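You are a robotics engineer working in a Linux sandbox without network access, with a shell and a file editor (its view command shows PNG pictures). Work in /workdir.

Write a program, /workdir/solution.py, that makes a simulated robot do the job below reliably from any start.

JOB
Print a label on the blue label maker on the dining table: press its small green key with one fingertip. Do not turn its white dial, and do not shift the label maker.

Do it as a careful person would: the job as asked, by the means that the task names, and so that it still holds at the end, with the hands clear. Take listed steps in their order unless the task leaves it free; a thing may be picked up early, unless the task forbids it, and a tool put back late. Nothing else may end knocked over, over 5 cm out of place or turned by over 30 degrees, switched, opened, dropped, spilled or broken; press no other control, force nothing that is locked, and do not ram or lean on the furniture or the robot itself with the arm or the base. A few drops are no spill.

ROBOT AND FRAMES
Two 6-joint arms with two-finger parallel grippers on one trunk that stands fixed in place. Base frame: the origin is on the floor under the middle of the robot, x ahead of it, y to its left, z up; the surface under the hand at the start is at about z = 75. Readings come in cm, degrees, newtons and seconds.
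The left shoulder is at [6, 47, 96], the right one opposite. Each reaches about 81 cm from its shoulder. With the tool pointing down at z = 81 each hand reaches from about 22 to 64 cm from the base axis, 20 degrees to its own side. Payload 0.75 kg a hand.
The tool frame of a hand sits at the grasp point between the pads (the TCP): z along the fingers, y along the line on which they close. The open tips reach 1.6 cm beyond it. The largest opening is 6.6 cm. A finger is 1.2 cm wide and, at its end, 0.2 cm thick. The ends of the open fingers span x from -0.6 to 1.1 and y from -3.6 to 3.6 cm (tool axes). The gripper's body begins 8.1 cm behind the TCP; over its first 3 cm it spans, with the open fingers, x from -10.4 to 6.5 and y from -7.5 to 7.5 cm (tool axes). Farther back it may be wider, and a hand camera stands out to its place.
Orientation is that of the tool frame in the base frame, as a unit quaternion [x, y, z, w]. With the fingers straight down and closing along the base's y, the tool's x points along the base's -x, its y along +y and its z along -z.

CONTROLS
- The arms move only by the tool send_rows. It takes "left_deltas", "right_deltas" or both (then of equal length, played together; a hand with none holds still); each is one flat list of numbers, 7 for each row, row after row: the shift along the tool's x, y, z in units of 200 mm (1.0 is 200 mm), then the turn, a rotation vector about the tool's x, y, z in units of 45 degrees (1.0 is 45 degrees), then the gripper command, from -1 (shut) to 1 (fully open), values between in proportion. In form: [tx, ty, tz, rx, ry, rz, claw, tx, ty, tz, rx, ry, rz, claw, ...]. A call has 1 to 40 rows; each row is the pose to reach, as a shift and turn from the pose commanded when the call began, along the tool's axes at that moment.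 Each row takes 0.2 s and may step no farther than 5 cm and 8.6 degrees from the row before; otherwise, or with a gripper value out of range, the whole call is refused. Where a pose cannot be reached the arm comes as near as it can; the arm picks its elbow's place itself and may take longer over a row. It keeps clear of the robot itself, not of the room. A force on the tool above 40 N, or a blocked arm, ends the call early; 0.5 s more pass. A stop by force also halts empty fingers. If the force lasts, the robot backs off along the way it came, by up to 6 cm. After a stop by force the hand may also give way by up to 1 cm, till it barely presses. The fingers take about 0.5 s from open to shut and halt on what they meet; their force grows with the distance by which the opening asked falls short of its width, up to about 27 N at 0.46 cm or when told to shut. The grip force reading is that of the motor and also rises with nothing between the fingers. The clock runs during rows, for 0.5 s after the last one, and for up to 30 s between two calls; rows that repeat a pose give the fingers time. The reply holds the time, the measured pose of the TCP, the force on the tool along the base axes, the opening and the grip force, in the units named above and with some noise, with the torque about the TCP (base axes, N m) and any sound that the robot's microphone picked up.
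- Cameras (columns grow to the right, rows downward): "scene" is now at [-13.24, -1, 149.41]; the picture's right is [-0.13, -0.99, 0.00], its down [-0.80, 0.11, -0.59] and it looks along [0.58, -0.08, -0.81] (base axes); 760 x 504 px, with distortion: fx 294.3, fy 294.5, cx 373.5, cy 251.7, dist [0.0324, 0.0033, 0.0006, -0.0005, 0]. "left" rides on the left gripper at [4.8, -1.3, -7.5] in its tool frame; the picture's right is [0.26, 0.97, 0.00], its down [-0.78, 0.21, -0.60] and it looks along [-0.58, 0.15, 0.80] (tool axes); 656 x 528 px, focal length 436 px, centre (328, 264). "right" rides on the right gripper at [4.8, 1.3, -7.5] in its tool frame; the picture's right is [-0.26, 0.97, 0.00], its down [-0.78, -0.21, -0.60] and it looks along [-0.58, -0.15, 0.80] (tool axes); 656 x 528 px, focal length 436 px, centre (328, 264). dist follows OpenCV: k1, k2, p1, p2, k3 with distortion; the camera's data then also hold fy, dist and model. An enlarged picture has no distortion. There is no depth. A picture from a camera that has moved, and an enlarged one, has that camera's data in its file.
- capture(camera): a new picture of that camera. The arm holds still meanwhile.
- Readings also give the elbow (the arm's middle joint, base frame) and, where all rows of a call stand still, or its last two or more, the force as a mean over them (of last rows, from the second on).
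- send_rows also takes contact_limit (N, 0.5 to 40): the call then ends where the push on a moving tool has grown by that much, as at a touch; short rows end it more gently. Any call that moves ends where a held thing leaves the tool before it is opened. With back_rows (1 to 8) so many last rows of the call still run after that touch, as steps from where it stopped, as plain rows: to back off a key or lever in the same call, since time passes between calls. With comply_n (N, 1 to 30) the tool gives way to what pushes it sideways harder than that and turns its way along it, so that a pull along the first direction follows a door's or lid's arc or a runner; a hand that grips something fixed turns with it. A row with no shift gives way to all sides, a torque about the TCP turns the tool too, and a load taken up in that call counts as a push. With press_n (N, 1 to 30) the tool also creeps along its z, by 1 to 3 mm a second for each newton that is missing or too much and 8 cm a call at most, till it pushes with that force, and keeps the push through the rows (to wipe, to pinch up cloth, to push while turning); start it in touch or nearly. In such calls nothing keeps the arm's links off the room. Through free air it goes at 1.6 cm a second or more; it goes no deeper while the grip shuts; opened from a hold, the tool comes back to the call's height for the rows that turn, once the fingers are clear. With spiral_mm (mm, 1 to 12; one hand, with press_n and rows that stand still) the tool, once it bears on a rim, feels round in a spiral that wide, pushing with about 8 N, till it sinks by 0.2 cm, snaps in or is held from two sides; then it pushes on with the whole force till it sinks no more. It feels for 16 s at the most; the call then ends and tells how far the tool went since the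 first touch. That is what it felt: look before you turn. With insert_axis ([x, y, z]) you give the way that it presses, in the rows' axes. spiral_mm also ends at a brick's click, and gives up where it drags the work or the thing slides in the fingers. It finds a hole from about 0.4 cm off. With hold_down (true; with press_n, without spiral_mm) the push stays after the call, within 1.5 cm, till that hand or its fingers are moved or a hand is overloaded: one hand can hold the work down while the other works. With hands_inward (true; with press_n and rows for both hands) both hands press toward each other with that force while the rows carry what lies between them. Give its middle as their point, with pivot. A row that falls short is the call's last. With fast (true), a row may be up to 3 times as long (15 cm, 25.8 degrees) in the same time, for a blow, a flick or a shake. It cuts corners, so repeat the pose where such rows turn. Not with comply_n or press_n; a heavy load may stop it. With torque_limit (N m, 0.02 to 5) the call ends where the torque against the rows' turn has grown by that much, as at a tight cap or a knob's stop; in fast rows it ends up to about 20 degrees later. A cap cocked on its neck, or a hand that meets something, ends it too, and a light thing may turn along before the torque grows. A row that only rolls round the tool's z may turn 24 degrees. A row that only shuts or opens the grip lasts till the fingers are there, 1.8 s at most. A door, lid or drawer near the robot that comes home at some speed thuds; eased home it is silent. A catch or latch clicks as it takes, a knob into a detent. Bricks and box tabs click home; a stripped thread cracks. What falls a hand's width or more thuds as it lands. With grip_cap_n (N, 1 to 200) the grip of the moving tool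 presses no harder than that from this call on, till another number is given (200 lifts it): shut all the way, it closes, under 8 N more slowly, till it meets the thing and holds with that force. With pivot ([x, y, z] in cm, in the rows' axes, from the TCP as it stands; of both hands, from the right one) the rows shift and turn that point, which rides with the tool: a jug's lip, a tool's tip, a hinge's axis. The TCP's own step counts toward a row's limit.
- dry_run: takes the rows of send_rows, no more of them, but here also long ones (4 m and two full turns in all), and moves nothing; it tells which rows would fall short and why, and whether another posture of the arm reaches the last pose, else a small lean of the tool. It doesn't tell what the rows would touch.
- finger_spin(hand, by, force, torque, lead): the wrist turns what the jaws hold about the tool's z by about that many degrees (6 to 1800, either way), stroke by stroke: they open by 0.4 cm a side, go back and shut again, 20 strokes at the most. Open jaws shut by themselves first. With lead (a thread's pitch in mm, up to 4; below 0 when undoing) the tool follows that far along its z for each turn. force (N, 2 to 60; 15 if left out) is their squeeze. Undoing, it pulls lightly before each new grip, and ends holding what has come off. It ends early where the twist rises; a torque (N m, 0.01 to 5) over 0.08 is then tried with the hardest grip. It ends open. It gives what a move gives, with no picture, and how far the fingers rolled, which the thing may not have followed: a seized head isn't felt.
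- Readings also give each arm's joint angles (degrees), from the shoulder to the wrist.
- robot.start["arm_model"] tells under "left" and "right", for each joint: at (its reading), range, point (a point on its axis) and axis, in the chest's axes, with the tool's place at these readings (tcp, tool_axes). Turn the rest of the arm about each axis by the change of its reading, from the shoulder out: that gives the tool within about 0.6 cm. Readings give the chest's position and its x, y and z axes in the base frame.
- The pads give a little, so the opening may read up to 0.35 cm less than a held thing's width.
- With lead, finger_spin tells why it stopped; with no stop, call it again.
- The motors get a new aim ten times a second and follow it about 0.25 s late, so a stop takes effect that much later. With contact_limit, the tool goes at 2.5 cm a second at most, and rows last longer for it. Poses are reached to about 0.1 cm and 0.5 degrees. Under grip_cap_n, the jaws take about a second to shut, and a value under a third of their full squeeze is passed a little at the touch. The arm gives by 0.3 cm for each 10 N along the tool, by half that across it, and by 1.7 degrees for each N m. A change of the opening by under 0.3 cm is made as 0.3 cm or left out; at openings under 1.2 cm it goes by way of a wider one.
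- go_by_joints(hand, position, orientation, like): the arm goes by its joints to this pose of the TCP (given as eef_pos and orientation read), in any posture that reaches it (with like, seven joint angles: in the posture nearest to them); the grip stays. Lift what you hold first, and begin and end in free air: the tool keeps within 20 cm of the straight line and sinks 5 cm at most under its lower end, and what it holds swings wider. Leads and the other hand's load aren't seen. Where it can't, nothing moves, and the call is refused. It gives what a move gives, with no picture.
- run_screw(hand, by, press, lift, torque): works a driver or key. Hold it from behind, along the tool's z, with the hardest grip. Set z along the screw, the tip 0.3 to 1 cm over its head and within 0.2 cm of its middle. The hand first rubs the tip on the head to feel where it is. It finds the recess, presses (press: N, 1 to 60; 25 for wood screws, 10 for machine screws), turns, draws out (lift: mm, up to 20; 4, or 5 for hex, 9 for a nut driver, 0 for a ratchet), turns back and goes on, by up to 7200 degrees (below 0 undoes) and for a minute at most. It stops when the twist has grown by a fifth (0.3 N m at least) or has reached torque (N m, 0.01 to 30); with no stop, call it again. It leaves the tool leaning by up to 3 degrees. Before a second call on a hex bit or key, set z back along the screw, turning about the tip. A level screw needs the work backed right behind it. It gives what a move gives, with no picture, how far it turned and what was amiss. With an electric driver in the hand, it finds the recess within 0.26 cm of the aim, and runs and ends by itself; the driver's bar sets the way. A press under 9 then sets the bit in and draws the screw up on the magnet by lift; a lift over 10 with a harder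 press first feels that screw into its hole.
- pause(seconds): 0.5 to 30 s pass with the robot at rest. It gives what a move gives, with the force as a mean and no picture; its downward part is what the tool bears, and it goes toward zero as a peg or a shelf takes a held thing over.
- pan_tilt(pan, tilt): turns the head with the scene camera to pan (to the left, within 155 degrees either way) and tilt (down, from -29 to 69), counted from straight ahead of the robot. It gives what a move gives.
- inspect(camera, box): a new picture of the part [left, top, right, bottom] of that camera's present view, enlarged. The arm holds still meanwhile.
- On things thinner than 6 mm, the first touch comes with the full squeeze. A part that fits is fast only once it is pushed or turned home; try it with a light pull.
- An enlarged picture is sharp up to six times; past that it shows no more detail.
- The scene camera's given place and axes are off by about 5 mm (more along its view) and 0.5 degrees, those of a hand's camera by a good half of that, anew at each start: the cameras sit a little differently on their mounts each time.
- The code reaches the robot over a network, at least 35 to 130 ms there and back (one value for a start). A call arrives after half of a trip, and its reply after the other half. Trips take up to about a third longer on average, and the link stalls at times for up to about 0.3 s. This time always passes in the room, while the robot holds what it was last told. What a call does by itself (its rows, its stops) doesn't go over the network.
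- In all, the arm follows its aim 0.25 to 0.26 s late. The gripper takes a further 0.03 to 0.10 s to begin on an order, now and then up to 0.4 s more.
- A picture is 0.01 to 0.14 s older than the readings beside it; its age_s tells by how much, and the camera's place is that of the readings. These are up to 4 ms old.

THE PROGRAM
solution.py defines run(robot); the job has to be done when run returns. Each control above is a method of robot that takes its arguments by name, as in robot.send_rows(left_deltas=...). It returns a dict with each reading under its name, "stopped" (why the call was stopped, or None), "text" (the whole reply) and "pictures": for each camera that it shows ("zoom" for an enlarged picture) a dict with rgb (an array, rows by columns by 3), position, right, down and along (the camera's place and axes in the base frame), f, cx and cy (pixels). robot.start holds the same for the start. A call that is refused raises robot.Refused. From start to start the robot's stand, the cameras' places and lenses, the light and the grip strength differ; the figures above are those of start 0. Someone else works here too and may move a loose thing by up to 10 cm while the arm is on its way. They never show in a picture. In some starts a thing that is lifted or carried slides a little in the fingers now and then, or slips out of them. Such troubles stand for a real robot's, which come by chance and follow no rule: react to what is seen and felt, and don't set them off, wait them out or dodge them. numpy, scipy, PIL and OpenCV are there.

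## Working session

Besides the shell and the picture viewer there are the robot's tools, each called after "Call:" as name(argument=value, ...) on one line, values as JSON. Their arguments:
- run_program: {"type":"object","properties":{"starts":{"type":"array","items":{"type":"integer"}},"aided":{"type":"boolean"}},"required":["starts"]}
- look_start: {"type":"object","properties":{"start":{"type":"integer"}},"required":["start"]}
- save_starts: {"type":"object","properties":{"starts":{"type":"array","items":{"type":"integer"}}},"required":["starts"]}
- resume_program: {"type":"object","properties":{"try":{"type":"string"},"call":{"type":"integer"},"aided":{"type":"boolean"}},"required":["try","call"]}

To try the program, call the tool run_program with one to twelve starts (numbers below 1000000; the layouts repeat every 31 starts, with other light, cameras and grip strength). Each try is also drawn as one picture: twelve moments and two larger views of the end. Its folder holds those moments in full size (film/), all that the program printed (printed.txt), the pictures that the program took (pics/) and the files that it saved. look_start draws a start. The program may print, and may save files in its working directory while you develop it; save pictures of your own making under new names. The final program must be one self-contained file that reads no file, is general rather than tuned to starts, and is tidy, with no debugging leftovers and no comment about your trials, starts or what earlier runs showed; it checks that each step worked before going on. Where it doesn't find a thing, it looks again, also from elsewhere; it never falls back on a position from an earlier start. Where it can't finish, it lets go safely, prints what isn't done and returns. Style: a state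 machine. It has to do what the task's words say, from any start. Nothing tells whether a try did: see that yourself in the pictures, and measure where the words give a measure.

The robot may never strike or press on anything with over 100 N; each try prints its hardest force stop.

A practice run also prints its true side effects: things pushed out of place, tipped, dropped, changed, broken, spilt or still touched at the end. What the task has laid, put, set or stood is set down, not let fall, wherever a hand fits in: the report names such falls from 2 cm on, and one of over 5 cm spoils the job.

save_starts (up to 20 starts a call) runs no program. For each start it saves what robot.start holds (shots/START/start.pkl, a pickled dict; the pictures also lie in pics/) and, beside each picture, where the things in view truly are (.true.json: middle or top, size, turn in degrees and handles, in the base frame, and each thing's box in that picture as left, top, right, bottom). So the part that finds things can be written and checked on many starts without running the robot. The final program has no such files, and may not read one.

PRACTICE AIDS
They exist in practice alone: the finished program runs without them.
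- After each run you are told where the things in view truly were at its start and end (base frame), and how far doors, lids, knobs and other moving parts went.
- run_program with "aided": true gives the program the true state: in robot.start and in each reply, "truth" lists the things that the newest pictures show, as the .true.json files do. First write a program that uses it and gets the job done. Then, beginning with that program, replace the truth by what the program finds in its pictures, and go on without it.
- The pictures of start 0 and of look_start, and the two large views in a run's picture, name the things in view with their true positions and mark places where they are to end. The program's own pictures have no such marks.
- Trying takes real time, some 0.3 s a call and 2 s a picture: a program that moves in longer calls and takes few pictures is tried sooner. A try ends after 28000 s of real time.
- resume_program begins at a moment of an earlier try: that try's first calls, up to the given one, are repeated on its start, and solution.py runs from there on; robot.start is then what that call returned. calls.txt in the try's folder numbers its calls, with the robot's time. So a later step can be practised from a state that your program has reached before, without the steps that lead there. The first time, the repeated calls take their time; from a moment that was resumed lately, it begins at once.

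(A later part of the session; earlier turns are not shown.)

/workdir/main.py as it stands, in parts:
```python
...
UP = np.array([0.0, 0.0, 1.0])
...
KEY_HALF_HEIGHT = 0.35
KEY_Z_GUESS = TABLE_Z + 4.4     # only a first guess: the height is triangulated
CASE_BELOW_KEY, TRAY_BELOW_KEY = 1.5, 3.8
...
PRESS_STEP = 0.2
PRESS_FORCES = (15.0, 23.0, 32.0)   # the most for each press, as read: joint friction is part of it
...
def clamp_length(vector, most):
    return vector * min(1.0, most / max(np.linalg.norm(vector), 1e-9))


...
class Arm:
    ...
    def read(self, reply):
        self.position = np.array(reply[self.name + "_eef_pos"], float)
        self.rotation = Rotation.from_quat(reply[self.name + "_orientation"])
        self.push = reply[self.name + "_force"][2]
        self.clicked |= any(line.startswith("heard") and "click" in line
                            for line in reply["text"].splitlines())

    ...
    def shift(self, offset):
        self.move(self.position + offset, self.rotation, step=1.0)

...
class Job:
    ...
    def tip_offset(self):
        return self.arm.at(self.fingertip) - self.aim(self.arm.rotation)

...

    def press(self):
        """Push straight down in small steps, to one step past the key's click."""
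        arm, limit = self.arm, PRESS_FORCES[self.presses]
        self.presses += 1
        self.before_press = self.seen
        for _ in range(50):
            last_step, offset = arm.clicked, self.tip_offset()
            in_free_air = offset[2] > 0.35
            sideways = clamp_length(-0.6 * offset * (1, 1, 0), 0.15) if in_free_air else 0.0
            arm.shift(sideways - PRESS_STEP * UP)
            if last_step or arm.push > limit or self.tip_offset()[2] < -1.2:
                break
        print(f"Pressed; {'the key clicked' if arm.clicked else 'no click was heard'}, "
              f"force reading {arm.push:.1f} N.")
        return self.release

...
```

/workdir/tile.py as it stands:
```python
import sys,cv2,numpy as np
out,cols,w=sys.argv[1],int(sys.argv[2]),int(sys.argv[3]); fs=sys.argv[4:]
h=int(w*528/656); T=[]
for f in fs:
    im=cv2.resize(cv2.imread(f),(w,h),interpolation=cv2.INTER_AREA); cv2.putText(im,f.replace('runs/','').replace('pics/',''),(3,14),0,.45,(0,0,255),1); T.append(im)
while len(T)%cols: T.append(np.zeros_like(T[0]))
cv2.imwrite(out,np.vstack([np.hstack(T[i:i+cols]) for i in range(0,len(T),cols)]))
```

```bash
cd /workdir && python3 - <<'E'
s=open('main.py').read()
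old=s[s.index("    def press(self):"):s.index("        print(f\"Pressed; ")]
new='''    def press(self):
        """Push straight down in small steps till the key clicks; more would drag the machine."""
        arm, limit = self.arm, PRESS_FORCES[self.presses]
        self.presses += 1
        self.before_press = self.seen
        for _ in range(50):
            offset = self.tip_offset()
            if arm.clicked or arm.push > limit or offset[2] < -1.2:
                break
            in_free_air = offset[2] > 0.35
            sideways = clamp_length(-0.6 * offset * (1, 1, 0), 0.15) if in_free_air else 0.0
            arm.shift(sideways - PRESS_STEP * UP)
'''
s=s.replace(old,new)
s=s.replace("# only a first guess: the height is triangulated","# only a first guess: close views measure the height")
open('main.py','w').write(s)
E
cp main.py solution.py && python3 -c "import solution" && diff main_v2.py solution.py
```

```text
20c20
< KEY_Z_GUESS = TABLE_Z + 4.4     # only a first guess: the height is triangulated
---
> KEY_Z_GUESS = TABLE_Z + 4.4     # only a first guess: close views measure the height
482c482
<         """Push straight down in small steps, to one step past the key's click."""
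---
>         """Push straight down in small steps till the key clicks; more would drag the machine."""
487c487,489
<             last_step, offset = arm.clicked, self.tip_offset()
---
>             offset = self.tip_offset()
>             if arm.clicked or arm.push > limit or offset[2] < -1.2:
>                 break
491,492d492
<             if last_step or arm.push > limit or self.tip_offset()[2] < -1.2:
<                 break
```

Call:
run_program(starts=[200,201,202,203,204,205,206,207,208,209,210,211])

```text
start 200: the program ran to its end; ended at 28 s after 27 calls; force stops 0; side effects: none; picture: runs/015_start200/film.png
truly, at the start (base frame, cm): label maker print button middle [51.5, -0.5, 79.4], slid to -0.0 (shut 0.0, open 0.3); label word dial middle [56.5, 5.0, 80.3], turned to 0.0 degrees (shut 0.0, open 120.0); badge blank middle [55.0, -30.5, 75.4], turned -90.0 degrees; badge press lever middle [68.9, -17.0, 95.2], turned to -0.0 degrees (shut 0.0, open 78.0); rubber stamp middle [55.0, -41.0, 78.1], turned -90.0 degrees; badge blank middle [62.2, -30.5, 75.4], turned -90.0 degrees; badge press middle [66.0, -17.0, 79.1], turned -90.0 degrees; label maker middle [53.0, 3.0, 77.0], turned -90.0 degrees; badge blank middle [69.4, -30.5, 75.4], turned -90.0 degrees; ink pad middle [55.0, -49.0, 75.7], turned 0.0 degrees; greeting card middle [69.0, -45.0, 75.0], turned -90.0 degrees; rechargeable battery middle [57.0, -56.0, 75.7], turned 90.0 degrees; paper offcut middle [77.0, -32.5, 75.4], turned 0.0 degrees
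truly, at the end (base frame, cm): label maker print button middle [51.5, -0.5, 79.4], slid to -0.0 (shut 0.0, open 0.3); label word dial middle [56.5, 5.0, 80.3], turned to 0.0 degrees (shut 0.0, open 120.0); badge blank middle [55.0, -30.5, 75.4], turned -90.0 degrees; label maker middle [53.0, 3.0, 77.0], turned -90.0 degrees; badge press lever middle [68.9, -17.0, 95.2], turned to -0.0 degrees (shut 0.0, open 78.0); badge blank middle [62.2, -30.5, 75.4], turned -90.0 degrees
truly, parts that move: label maker print button slides from 0 (shut) to 3 (open) mm: -0 at the start, -0 to 3 on the way, -0 at the end; label word dial turns from 0 (shut) to 120 (open) degrees: 0 at the start, 0 to 0 on the way, 0 at the end; badge press lever turns from 0 (shut) to 78 (open) degrees: -0 at the start, -0 to -0 on the way, -0 at the end
Key at [51.6 -0.6 79.9]; the right fingertip is 1.1 cm over it and 0.1 cm to the side.
Pressed; the key clicked, force reading 7.5 N.
A label of 15 cm2 has come out.
Done: the label is printed.

start 201: the program ran to its end; ended at 26 s after 25 calls; force stops 0; side effects: none; picture: runs/015_start201/film.png
truly, at the start (base frame, cm): label maker print button middle [56.5, 4.5, 79.4], slid to -0.0 (shut 0.0, open 0.3); label word dial middle [61.5, 10.0, 80.3], turned to 0.0 degrees (shut 0.0, open 120.0); label maker middle [58.0, 8.0, 77.0], turned -90.0 degrees; badge blank middle [60.0, -25.5, 75.4], turned -90.0 degrees; badge press lever middle [73.9, -12.0, 95.2], turned to -0.0 degrees (shut 0.0, open 78.0); rubber stamp middle [60.0, -36.0, 78.1], turned -90.0 degrees; badge press middle [71.0, -12.0, 79.1], turned -90.0 degrees; badge blank middle [67.2, -25.5, 75.4], turned -90.0 degrees
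truly, at the end (base frame, cm): label maker print button middle [56.5, 4.5, 79.4], slid to -0.0 (shut 0.0, open 0.3); label word dial middle [61.5, 10.0, 80.3], turned to 0.0 degrees (shut 0.0, open 120.0); label maker middle [58.0, 8.0, 77.0], turned -90.0 degrees; badge blank middle [60.0, -25.5, 75.4], turned -90.0 degrees; rubber stamp middle [60.0, -36.0, 78.1], turned -90.0 degrees
truly, parts that move: label maker print button slides from 0 (shut) to 3 (open) mm: -0 at the start, -0 to 2 on the way, -0 at the end; label word dial turns from 0 (shut) to 120 (open) degrees: 0 at the start, 0 to 0 on the way, 0 at the end; badge press lever turns from 0 (shut) to 78 (open) degrees: -0 at the start, -0 to -0 on the way, -0 at the end; crank lantern switch turns from 0 (shut) to 44 (open) degrees: -0 at the start, -0 to -0 on the way, -0 at the end
Key at [56.8  5.3 79.3]; the left fingertip is 1.1 cm over it and 0.1 cm to the side.
Pressed; the key clicked, force reading 8.4 N.
A label of 14 cm2 has come out.
Done: the label is printed.

start 202: the program ran to its end; ended at 26 s after 26 calls; force stops 0; side effects: none; picture: runs/015_start202/film.png
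truly, at the start (base frame, cm): label maker print button middle [51.5, 4.5, 79.4], slid to -0.0 (shut 0.0, open 0.3); label word dial middle [56.5, 10.0, 80.3], turned to 0.0 degrees (shut 0.0, open 120.0); badge blank middle [55.0, -25.5, 75.4], turned -90.0 degrees; label maker middle [53.0, 8.0, 77.0], turned -90.0 degrees; badge press lever middle [68.9, -12.0, 95.2], turned to -0.0 degrees (shut 0.0, open 78.0); rubber stamp middle [55.0, -36.0, 78.1], turned -90.0 degrees; badge blank middle [62.2, -25.5, 75.4], turned -90.0 degrees; badge press middle [66.0, -12.0, 79.1], turned -90.0 degrees; ink pad middle [55.0, -44.0, 75.7], turned 0.0 degrees; badge blank middle [69.4, -25.5, 75.4], turned -90.0 degrees; greeting card middle [69.0, -40.0, 75.0], turned -90.0 degrees; rechargeable battery middle [57.0, -51.0, 75.7], turned 90.0 degrees
truly, at the end (base frame, cm): label maker print button middle [51.5, 4.5, 79.4], slid to -0.0 (shut 0.0, open 0.3); label word dial middle [56.5, 10.0, 80.3], turned to 0.0 degrees (shut 0.0, open 120.0); badge blank middle [55.0, -25.5, 75.4], turned -90.0 degrees; rubber stamp middle [55.0, -36.0, 78.1], turned -90.0 degrees; label maker middle [53.0, 8.0, 77.0], turned -90.0 degrees; ink pad middle [55.0, -44.0, 75.7], turned 0.0 degrees; badge blank middle [62.2, -25.5, 75.4], turned -90.0 degrees; badge press lever middle [68.9, -12.0, 95.2], turned to -0.0 degrees (shut 0.0, open 78.0); rechargeable battery middle [57.0, -51.0, 75.7], turned 90.0 degrees
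truly, parts that move: label maker print button slides from 0 (shut) to 3 (open) mm: -0 at the start, -0 to 2.6 on the way, -0 at the end; label word dial turns from 0 (shut) to 120 (open) degrees: 0 at the start, 0 to 0 on the way, 0 at the end; badge press lever turns from 0 (shut) to 78 (open) degrees: -0 at the start, -0 to -0 on the way, -0 at the end; crank lantern switch turns from 0 (shut) to 44 (open) degrees: -0 at the start, -0 to -0 on the way, -0 at the end
Key at [51.5  4.2 80.1]; the left fingertip is 0.9 cm over it and 0.2 cm to the side.
Pressed; the key clicked, force reading 6.9 N.
A label of 16 cm2 has come out.
Done: the label is printed.

start 203: the program ran to its end; ended at 26 s after 26 calls; force stops 0; side effects: none; picture: runs/015_start203/film.png
truly, at the start (base frame, cm): label maker print button middle [56.5, 9.5, 79.4], slid to -0.0 (shut 0.0, open 0.3); label word dial middle [61.5, 15.0, 80.3], turned to 0.0 degrees (shut 0.0, open 120.0); badge blank middle [60.0, -20.5, 75.4], turned -90.0 degrees; label maker middle [58.0, 13.0, 77.0], turned -90.0 degrees; rubber stamp middle [60.0, -31.0, 78.1], turned -90.0 degrees; badge press lever middle [73.9, -7.0, 95.2], turned to -0.0 degrees (shut 0.0, open 78.0); badge blank middle [67.2, -20.5, 75.4], turned -90.0 degrees; badge press middle [71.0, -7.0, 79.1], turned -90.0 degrees; ink pad middle [60.0, -39.0, 75.7], turned 0.0 degrees; badge blank middle [74.4, -20.5, 75.4], turned -90.0 degrees; rechargeable battery middle [62.0, -46.0, 75.7], turned 90.0 degrees
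truly, at the end (base frame, cm): label maker print button middle [56.5, 9.5, 79.4], slid to -0.0 (shut 0.0, open 0.3); label word dial middle [61.5, 15.0, 80.3], turned to 0.0 degrees (shut 0.0, open 120.0); rubber stamp middle [60.0, -31.0, 78.1], turned -90.0 degrees; label maker middle [58.0, 13.0, 77.0], turned -90.0 degrees; badge blank middle [60.0, -20.5, 75.4], turned -90.0 degrees; ink pad middle [60.0, -39.0, 75.7], turned 0.0 degrees
truly, parts that move: label maker print button slides from 0 (shut) to 3 (open) mm: -0 at the start, -0 to 2.3 on the way, -0 at the end; label word dial turns from 0 (shut) to 120 (open) degrees: 0 at the start, 0 to 0 on the way, 0 at the end; badge press lever turns from 0 (shut) to 78 (open) degrees: -0 at the start, -0 to -0 on the way, -0 at the end; crank lantern switch turns from 0 (shut) to 44 (open) degrees: -0 at the start, -0 to -0 on the way, -0 at the end
Key at [56.4  9.2 79.9]; the left fingertip is 1.1 cm over it and 0.1 cm to the side.
Pressed; the key clicked, force reading 7.9 N.
A label of 15 cm2 has come out.
Done: the label is printed.

start 204: the program ran to its end; ended at 26 s after 25 calls; force stops 0; side effects: none; picture: runs/015_start204/film.png
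truly, at the start (base frame, cm): label maker print button middle [51.5, -0.5, 79.4], slid to -0.0 (shut 0.0, open 0.3); label word dial middle [56.5, 5.0, 80.3], turned to 0.0 degrees (shut 0.0, open 120.0); badge blank middle [55.0, -30.5, 75.4], turned -90.0 degrees; label maker middle [53.0, 3.0, 77.0], turned -90.0 degrees; badge press lever middle [68.9, -17.0, 95.2], turned to -0.0 degrees (shut 0.0, open 78.0); badge blank middle [62.2, -30.5, 75.4], turned -90.0 degrees; badge press middle [66.0, -17.0, 79.1], turned -90.0 degrees; rubber stamp middle [55.0, -41.0, 78.1], turned -90.0 degrees; badge blank middle [69.4, -30.5, 75.4], turned -90.0 degrees; ink pad middle [55.0, -49.0, 75.7], turned 0.0 degrees
truly, at the end (base frame, cm): label maker print button middle [51.5, -0.5, 79.4], slid to -0.0 (shut 0.0, open 0.3); label word dial middle [56.5, 5.0, 80.3], turned to 0.0 degrees (shut 0.0, open 120.0); badge blank middle [55.0, -30.5, 75.4], turned -90.0 degrees; label maker middle [53.0, 3.0, 77.0], turned -90.0 degrees; rubber stamp middle [55.0, -41.0, 78.1], turned -90.0 degrees; badge press lever middle [68.9, -17.0, 95.2], turned to -0.0 degrees (shut 0.0, open 78.0)
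truly, parts that move: label maker print button slides from 0 (shut) to 3 (open) mm: -0 at the start, -0 to 2.6 on the way, -0 at the end; label word dial turns from 0 (shut) to 120 (open) degrees: 0 at the start, 0 to 0 on the way, 0 at the end; badge press lever turns from 0 (shut) to 78 (open) degrees: -0 at the start, -0 to -0 on the way, -0 at the end
Key at [51.6 -1.1 79.3]; the right fingertip is 0.9 cm over it and 0.2 cm to the side.
Pressed; the key clicked, force reading 6.7 N.
A label of 14 cm2 has come out.
Done: the label is printed.

start 205: the program ran to its end; ended at 26 s after 26 calls; force stops 0; side effects: none; picture: runs/015_start205/film.png
truly, at the start (base frame, cm): label maker print button middle [56.5, 4.5, 79.4], slid to -0.0 (shut 0.0, open 0.3); label word dial middle [61.5, 10.0, 80.3], turned to 0.0 degrees (shut 0.0, open 120.0); label maker middle [58.0, 8.0, 77.0], turned -90.0 degrees; badge blank middle [60.0, -25.5, 75.4], turned -90.0 degrees; badge press lever middle [73.9, -12.0, 95.2], turned to -0.0 degrees (shut 0.0, open 78.0); rubber stamp middle [60.0, -36.0, 78.1], turned -90.0 degrees; badge blank middle [67.2, -25.5, 75.4], turned -90.0 degrees; badge press middle [71.0, -12.0, 79.1], turned -90.0 degrees; badge blank middle [74.4, -25.5, 75.4], turned -90.0 degrees; ink pad middle [60.0, -44.0, 75.7], turned 0.0 degrees
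truly, at the end (base frame, cm): label maker print button middle [56.5, 4.5, 79.4], slid to -0.0 (shut 0.0, open 0.3); label word dial middle [61.5, 10.0, 80.3], turned to 0.0 degrees (shut 0.0, open 120.0); badge blank middle [60.0, -25.5, 75.4], turned -90.0 degrees; rubber stamp middle [60.0, -36.0, 78.1], turned -90.0 degrees; label maker middle [58.0, 8.0, 77.0], turned -90.0 degrees
truly, parts that move: label maker print button slides from 0 (shut) to 3 (open) mm: -0 at the start, -0 to 2 on the way, -0 at the end; label word dial turns from 0 (shut) to 120 (open) degrees: 0 at the start, 0 to 0 on the way, 0 at the end; badge press lever turns from 0 (shut) to 78 (open) degrees: -0 at the start, -0 to -0 on the way, -0 at the end; crank lantern switch turns from 0 (shut) to 44 (open) degrees: -0 at the start, -0 to -0 on the way, -0 at the end
Key at [56.6  4.3 79.9]; the left fingertip is 1.2 cm over it and 0.1 cm to the side.
Pressed; the key clicked, force reading 6.5 N.
A label of 15 cm2 has come out.
Done: the label is printed.

start 206: the program ran to its end; ended at 26 s after 25 calls; force stops 0; side effects: none; picture: runs/015_start206/film.png
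truly, at the start (base frame, cm): label maker print button middle [51.5, 4.5, 79.4], slid to -0.0 (shut 0.0, open 0.3); label word dial middle [56.5, 10.0, 80.3], turned to 0.0 degrees (shut 0.0, open 120.0); label maker middle [53.0, 8.0, 77.0], turned -90.0 degrees; badge press lever middle [68.9, -12.0, 95.2], turned to -0.0 degrees (shut 0.0, open 78.0); badge blank middle [55.0, -25.5, 75.4], turned -90.0 degrees; badge press middle [66.0, -12.0, 79.1], turned -90.0 degrees; badge blank middle [62.2, -25.5, 75.4], turned -90.0 degrees; rubber stamp middle [55.0, -36.0, 78.1], turned -90.0 degrees
truly, at the end (base frame, cm): label maker print button middle [51.5, 4.6, 79.4], slid to -0.0 (shut 0.0, open 0.3); label word dial middle [56.5, 10.0, 80.3], turned to 0.0 degrees (shut 0.0, open 120.0); badge blank middle [55.0, -25.5, 75.4], turned -90.0 degrees; label maker middle [53.0, 8.0, 77.0], turned -90.0 degrees; rubber stamp middle [55.0, -36.0, 78.1], turned -90.0 degrees; badge press lever middle [68.9, -12.0, 95.2], turned to -0.0 degrees (shut 0.0, open 78.0)
truly, parts that move: label maker print button slides from 0 (shut) to 3 (open) mm: -0 at the start, -0 to 2.8 on the way, -0 at the end; label word dial turns from 0 (shut) to 120 (open) degrees: 0 at the start, 0 to 0 on the way, 0 at the end; badge press lever turns from 0 (shut) to 78 (open) degrees: -0 at the start, -0 to -0 on the way, -0 at the end; crank lantern switch turns from 0 (shut) to 44 (open) degrees: -0 at the start, -0 to -0 on the way, -0 at the end
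Key at [51.5  3.9 79.9]; the left fingertip is 1.2 cm over it and 0.1 cm to the side.
Pressed; the key clicked, force reading 5.3 N.
A label of 15 cm2 has come out.
Done: the label is printed.

start 207: the program ran to its end; ended at 26 s after 26 calls; force stops 0; side effects: none; picture: runs/015_start207/film.png
truly, at the start (base frame, cm): label maker print button middle [56.5, 9.5, 79.4], slid to -0.0 (shut 0.0, open 0.3); label word dial middle [61.5, 15.0, 80.3], turned to 0.0 degrees (shut 0.0, open 120.0); badge blank middle [60.0, -20.5, 75.4], turned -90.0 degrees; label maker middle [58.0, 13.0, 77.0], turned -90.0 degrees; badge press lever middle [73.9, -7.0, 95.2], turned to -0.0 degrees (shut 0.0, open 78.0); rubber stamp middle [60.0, -31.0, 78.1], turned -90.0 degrees; badge blank middle [67.2, -20.5, 75.4], turned -90.0 degrees; badge press middle [71.0, -7.0, 79.1], turned -90.0 degrees
truly, at the end (base frame, cm): label maker print button middle [56.5, 9.5, 79.4], slid to -0.0 (shut 0.0, open 0.3); label word dial middle [61.5, 15.0, 80.3], turned to 0.0 degrees (shut 0.0, open 120.0); label maker middle [58.0, 13.0, 77.0], turned -90.0 degrees; badge blank middle [60.0, -20.5, 75.4], turned -90.0 degrees; rubber stamp middle [60.0, -31.0, 78.1], turned -90.0 degrees
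truly, parts that move: label maker print button slides from 0 (shut) to 3 (open) mm: -0 at the start, -0 to 3 on the way, -0 at the end; label word dial turns from 0 (shut) to 120 (open) degrees: 0 at the start, 0 to 0 on the way, 0 at the end; badge press lever turns from 0 (shut) to 78 (open) degrees: -0 at the start, -0 to -0 on the way, -0 at the end; crank lantern switch turns from 0 (shut) to 44 (open) degrees: -0 at the start, -0 to -0 on the way, -0 at the end
Key at [56.8  9.4 79.8]; the left fingertip is 1.1 cm over it and 0.1 cm to the side.
Pressed; the key clicked, force reading 7.9 N.
A label of 15 cm2 has come out.
Done: the label is printed.

start 208: the program ran to its end; ended at 28 s after 26 calls; force stops 0; side effects: none; picture: runs/015_start208/film.png
truly, at the start (base frame, cm): label maker print button middle [51.5, -0.5, 79.4], slid to -0.0 (shut 0.0, open 0.3); label word dial middle [56.5, 5.0, 80.3], turned to 0.0 degrees (shut 0.0, open 120.0); badge press lever middle [68.9, -17.0, 95.2], turned to -0.0 degrees (shut 0.0, open 78.0); label maker middle [53.0, 3.0, 77.0], turned -90.0 degrees; badge blank middle [55.0, -30.5, 75.4], turned -90.0 degrees; rubber stamp middle [55.0, -41.0, 78.1], turned -90.0 degrees; badge blank middle [62.2, -30.5, 75.4], turned -90.0 degrees; badge press middle [66.0, -17.0, 79.1], turned -90.0 degrees; ink pad middle [55.0, -49.0, 75.7], turned 0.0 degrees; badge blank middle [69.4, -30.5, 75.4], turned -90.0 degrees
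truly, at the end (base frame, cm): label maker print button middle [51.5, -0.5, 79.4], slid to -0.0 (shut 0.0, open 0.3); label word dial middle [56.5, 5.0, 80.3], turned to 0.0 degrees (shut 0.0, open 120.0); badge blank middle [55.0, -30.5, 75.4], turned -90.0 degrees; label maker middle [53.0, 3.0, 77.0], turned -90.0 degrees; rubber stamp middle [55.0, -41.0, 78.1], turned -90.0 degrees; badge press lever middle [68.9, -17.0, 95.2], turned to -0.0 degrees (shut 0.0, open 78.0)
truly, parts that move: label maker print button slides from 0 (shut) to 3 (open) mm: -0 at the start, -0 to 2.2 on the way, -0 at the end; label word dial turns from 0 (shut) to 120 (open) degrees: 0 at the start, 0 to 0 on the way, 0 at the end; badge press lever turns from 0 (shut) to 78 (open) degrees: -0 at the start, -0 to -0 on the way, -0 at the end; crank lantern switch turns from 0 (shut) to 44 (open) degrees: -0 at the start, -0 to -0 on the way, -0 at the end
Key at [51.6 -0.9 79.6]; the right fingertip is 1.1 cm over it and 0.1 cm to the side.
Pressed; the key clicked, force reading 8.3 N.
A label of 16 cm2 has come out.
Done: the label is printed.

start 209: the program ran to its end; ended at 28 s after 25 calls; force stops 0; side effects: none; picture: runs/015_start209/film.png
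truly, at the start (base frame, cm): label maker print button middle [56.5, 4.5, 79.4], slid to -0.0 (shut 0.0, open 0.3); label word dial middle [61.5, 10.0, 80.3], turned to 0.0 degrees (shut 0.0, open 120.0); label maker middle [58.0, 8.0, 77.0], turned -90.0 degrees; badge blank middle [60.0, -25.5, 75.4], turned -90.0 degrees; badge press lever middle [73.9, -12.0, 95.2], turned to -0.0 degrees (shut 0.0, open 78.0); badge press middle [71.0, -12.0, 79.1], turned -90.0 degrees; badge blank middle [67.2, -25.5, 75.4], turned -90.0 degrees; rubber stamp middle [60.0, -36.0, 78.1], turned -90.0 degrees; badge blank middle [74.4, -25.5, 75.4], turned -90.0 degrees; ink pad middle [60.0, -44.0, 75.7], turned 0.0 degrees
truly, at the end (base frame, cm): label maker print button middle [56.5, 4.6, 79.4], slid to -0.0 (shut 0.0, open 0.3); label word dial middle [61.5, 10.1, 80.3], turned to 0.0 degrees (shut 0.0, open 120.0); badge blank middle [60.0, -25.5, 75.4], turned -90.0 degrees; rubber stamp middle [60.0, -36.0, 78.1], turned -90.0 degrees; label maker middle [58.0, 8.1, 77.0], turned -90.0 degrees
truly, parts that move: label maker print button slides from 0 (shut) to 3 (open) mm: -0 at the start, -0 to 1.9 on the way, -0 at the end; label word dial turns from 0 (shut) to 120 (open) degrees: 0 at the start, 0 to 0 on the way, 0 at the end; badge press lever turns from 0 (shut) to 78 (open) degrees: -0 at the start, -0 to -0 on the way, -0 at the end; crank lantern switch turns from 0 (shut) to 44 (open) degrees: -0 at the start, -0 to -0 on the way, -0 at the end
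Key at [56.3  3.5 80.1]; the left fingertip is 1.1 cm over it and 0.2 cm to the side.
Pressed; the key clicked, force reading 8.5 N.
A label of 15 cm2 has come out.
Done: the label is printed.

start 210: the program ran to its end; ended at 27 s after 25 calls; force stops 0; side effects: none; picture: runs/015_start210/film.png
truly, at the start (base frame, cm): label maker print button middle [56.5, 9.5, 79.4], slid to -0.0 (shut 0.0, open 0.3); label word dial middle [61.5, 15.0, 80.3], turned to 0.0 degrees (shut 0.0, open 120.0); label maker middle [58.0, 13.0, 77.0], turned -90.0 degrees; badge blank middle [60.0, -20.5, 75.4], turned -90.0 degrees; badge press lever middle [73.9, -7.0, 95.2], turned to -0.0 degrees (shut 0.0, open 78.0); rubber stamp middle [60.0, -31.0, 78.1], turned -90.0 degrees; badge blank middle [67.2, -20.5, 75.4], turned -90.0 degrees
truly, at the end (base frame, cm): label maker print button middle [56.5, 9.5, 79.4], slid to -0.0 (shut 0.0, open 0.3); label word dial middle [61.5, 15.0, 80.3], turned to 0.0 degrees (shut 0.0, open 120.0); label maker middle [58.0, 13.0, 77.0], turned -90.0 degrees; badge blank middle [60.0, -20.5, 75.4], turned -90.0 degrees; rubber stamp middle [60.0, -31.0, 78.1], turned -90.0 degrees
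truly, parts that move: label maker print button slides from 0 (shut) to 3 (open) mm: -0 at the start, -0 to 2.4 on the way, -0 at the end; label word dial turns from 0 (shut) to 120 (open) degrees: 0 at the start, 0 to 0 on the way, 0 at the end; badge press lever turns from 0 (shut) to 78 (open) degrees: -0 at the start, -0 to -0 on the way, -0 at the end; crank lantern switch turns from 0 (shut) to 44 (open) degrees: -0 at the start, -0 to -0 on the way, -0 at the end
Key at [56.4 10.  79.7]; the left fingertip is 1.0 cm over it and 0.1 cm to the side.
Pressed; the key clicked, force reading 7.6 N.
A label of 15 cm2 has come out.
Done: the label is printed.

start 211: the program ran to its end; ended at 27 s after 25 calls; force stops 0; side effects: none; picture: runs/015_start211/film.png
truly, at the start (base frame, cm): label maker print button middle [51.5, -0.5, 79.4], slid to -0.0 (shut 0.0, open 0.3); label word dial middle [56.5, 5.0, 80.3], turned to 0.0 degrees (shut 0.0, open 120.0); badge blank middle [55.0, -30.5, 75.4], turned -90.0 degrees; label maker middle [53.0, 3.0, 77.0], turned -90.0 degrees; badge press lever middle [68.9, -17.0, 95.2], turned to -0.0 degrees (shut 0.0, open 78.0); badge press middle [66.0, -17.0, 79.1], turned -90.0 degrees; badge blank middle [62.2, -30.5, 75.4], turned -90.0 degrees; rubber stamp middle [55.0, -41.0, 78.1], turned -90.0 degrees; badge blank middle [69.4, -30.5, 75.4], turned -90.0 degrees; ink pad middle [55.0, -49.0, 75.7], turned 0.0 degrees
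truly, at the end (base frame, cm): label maker print button middle [51.5, -0.5, 79.4], slid to -0.0 (shut 0.0, open 0.3); label word dial middle [56.5, 5.0, 80.3], turned to 0.0 degrees (shut 0.0, open 120.0); badge blank middle [55.0, -30.5, 75.4], turned -90.0 degrees; rubber stamp middle [55.0, -41.0, 78.1], turned -90.0 degrees; label maker middle [53.0, 3.0, 77.0], turned -90.0 degrees; badge press lever middle [68.9, -17.0, 95.2], turned to -0.0 degrees (shut 0.0, open 78.0); badge blank middle [62.2, -30.5, 75.4], turned -90.0 degrees
truly, parts that move: label maker print button slides from 0 (shut) to 3 (open) mm: -0 at the start, -0 to 2.4 on the way, -0 at the end; label word dial turns from 0 (shut) to 120 (open) degrees: 0 at the start, 0 to 0 on the way, 0 at the end; badge press lever turns from 0 (shut) to 78 (open) degrees: -0 at the start, -0 to -0 on the way, -0 at the end
Key at [51.3  0.6 80.3]; the right fingertip is 1.1 cm over it and 0.2 cm to the side.
Pressed; the key clicked, force reading 6.1 N.
A label of 16 cm2 has come out.
Done: the label is printed.
```

```bash
cd /workdir && python3 tile.py t.png 4 400 $(for d in runs/015_start*; do ls $d/pics/*.png | tail -1; done)
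```

```text
(no output)
```

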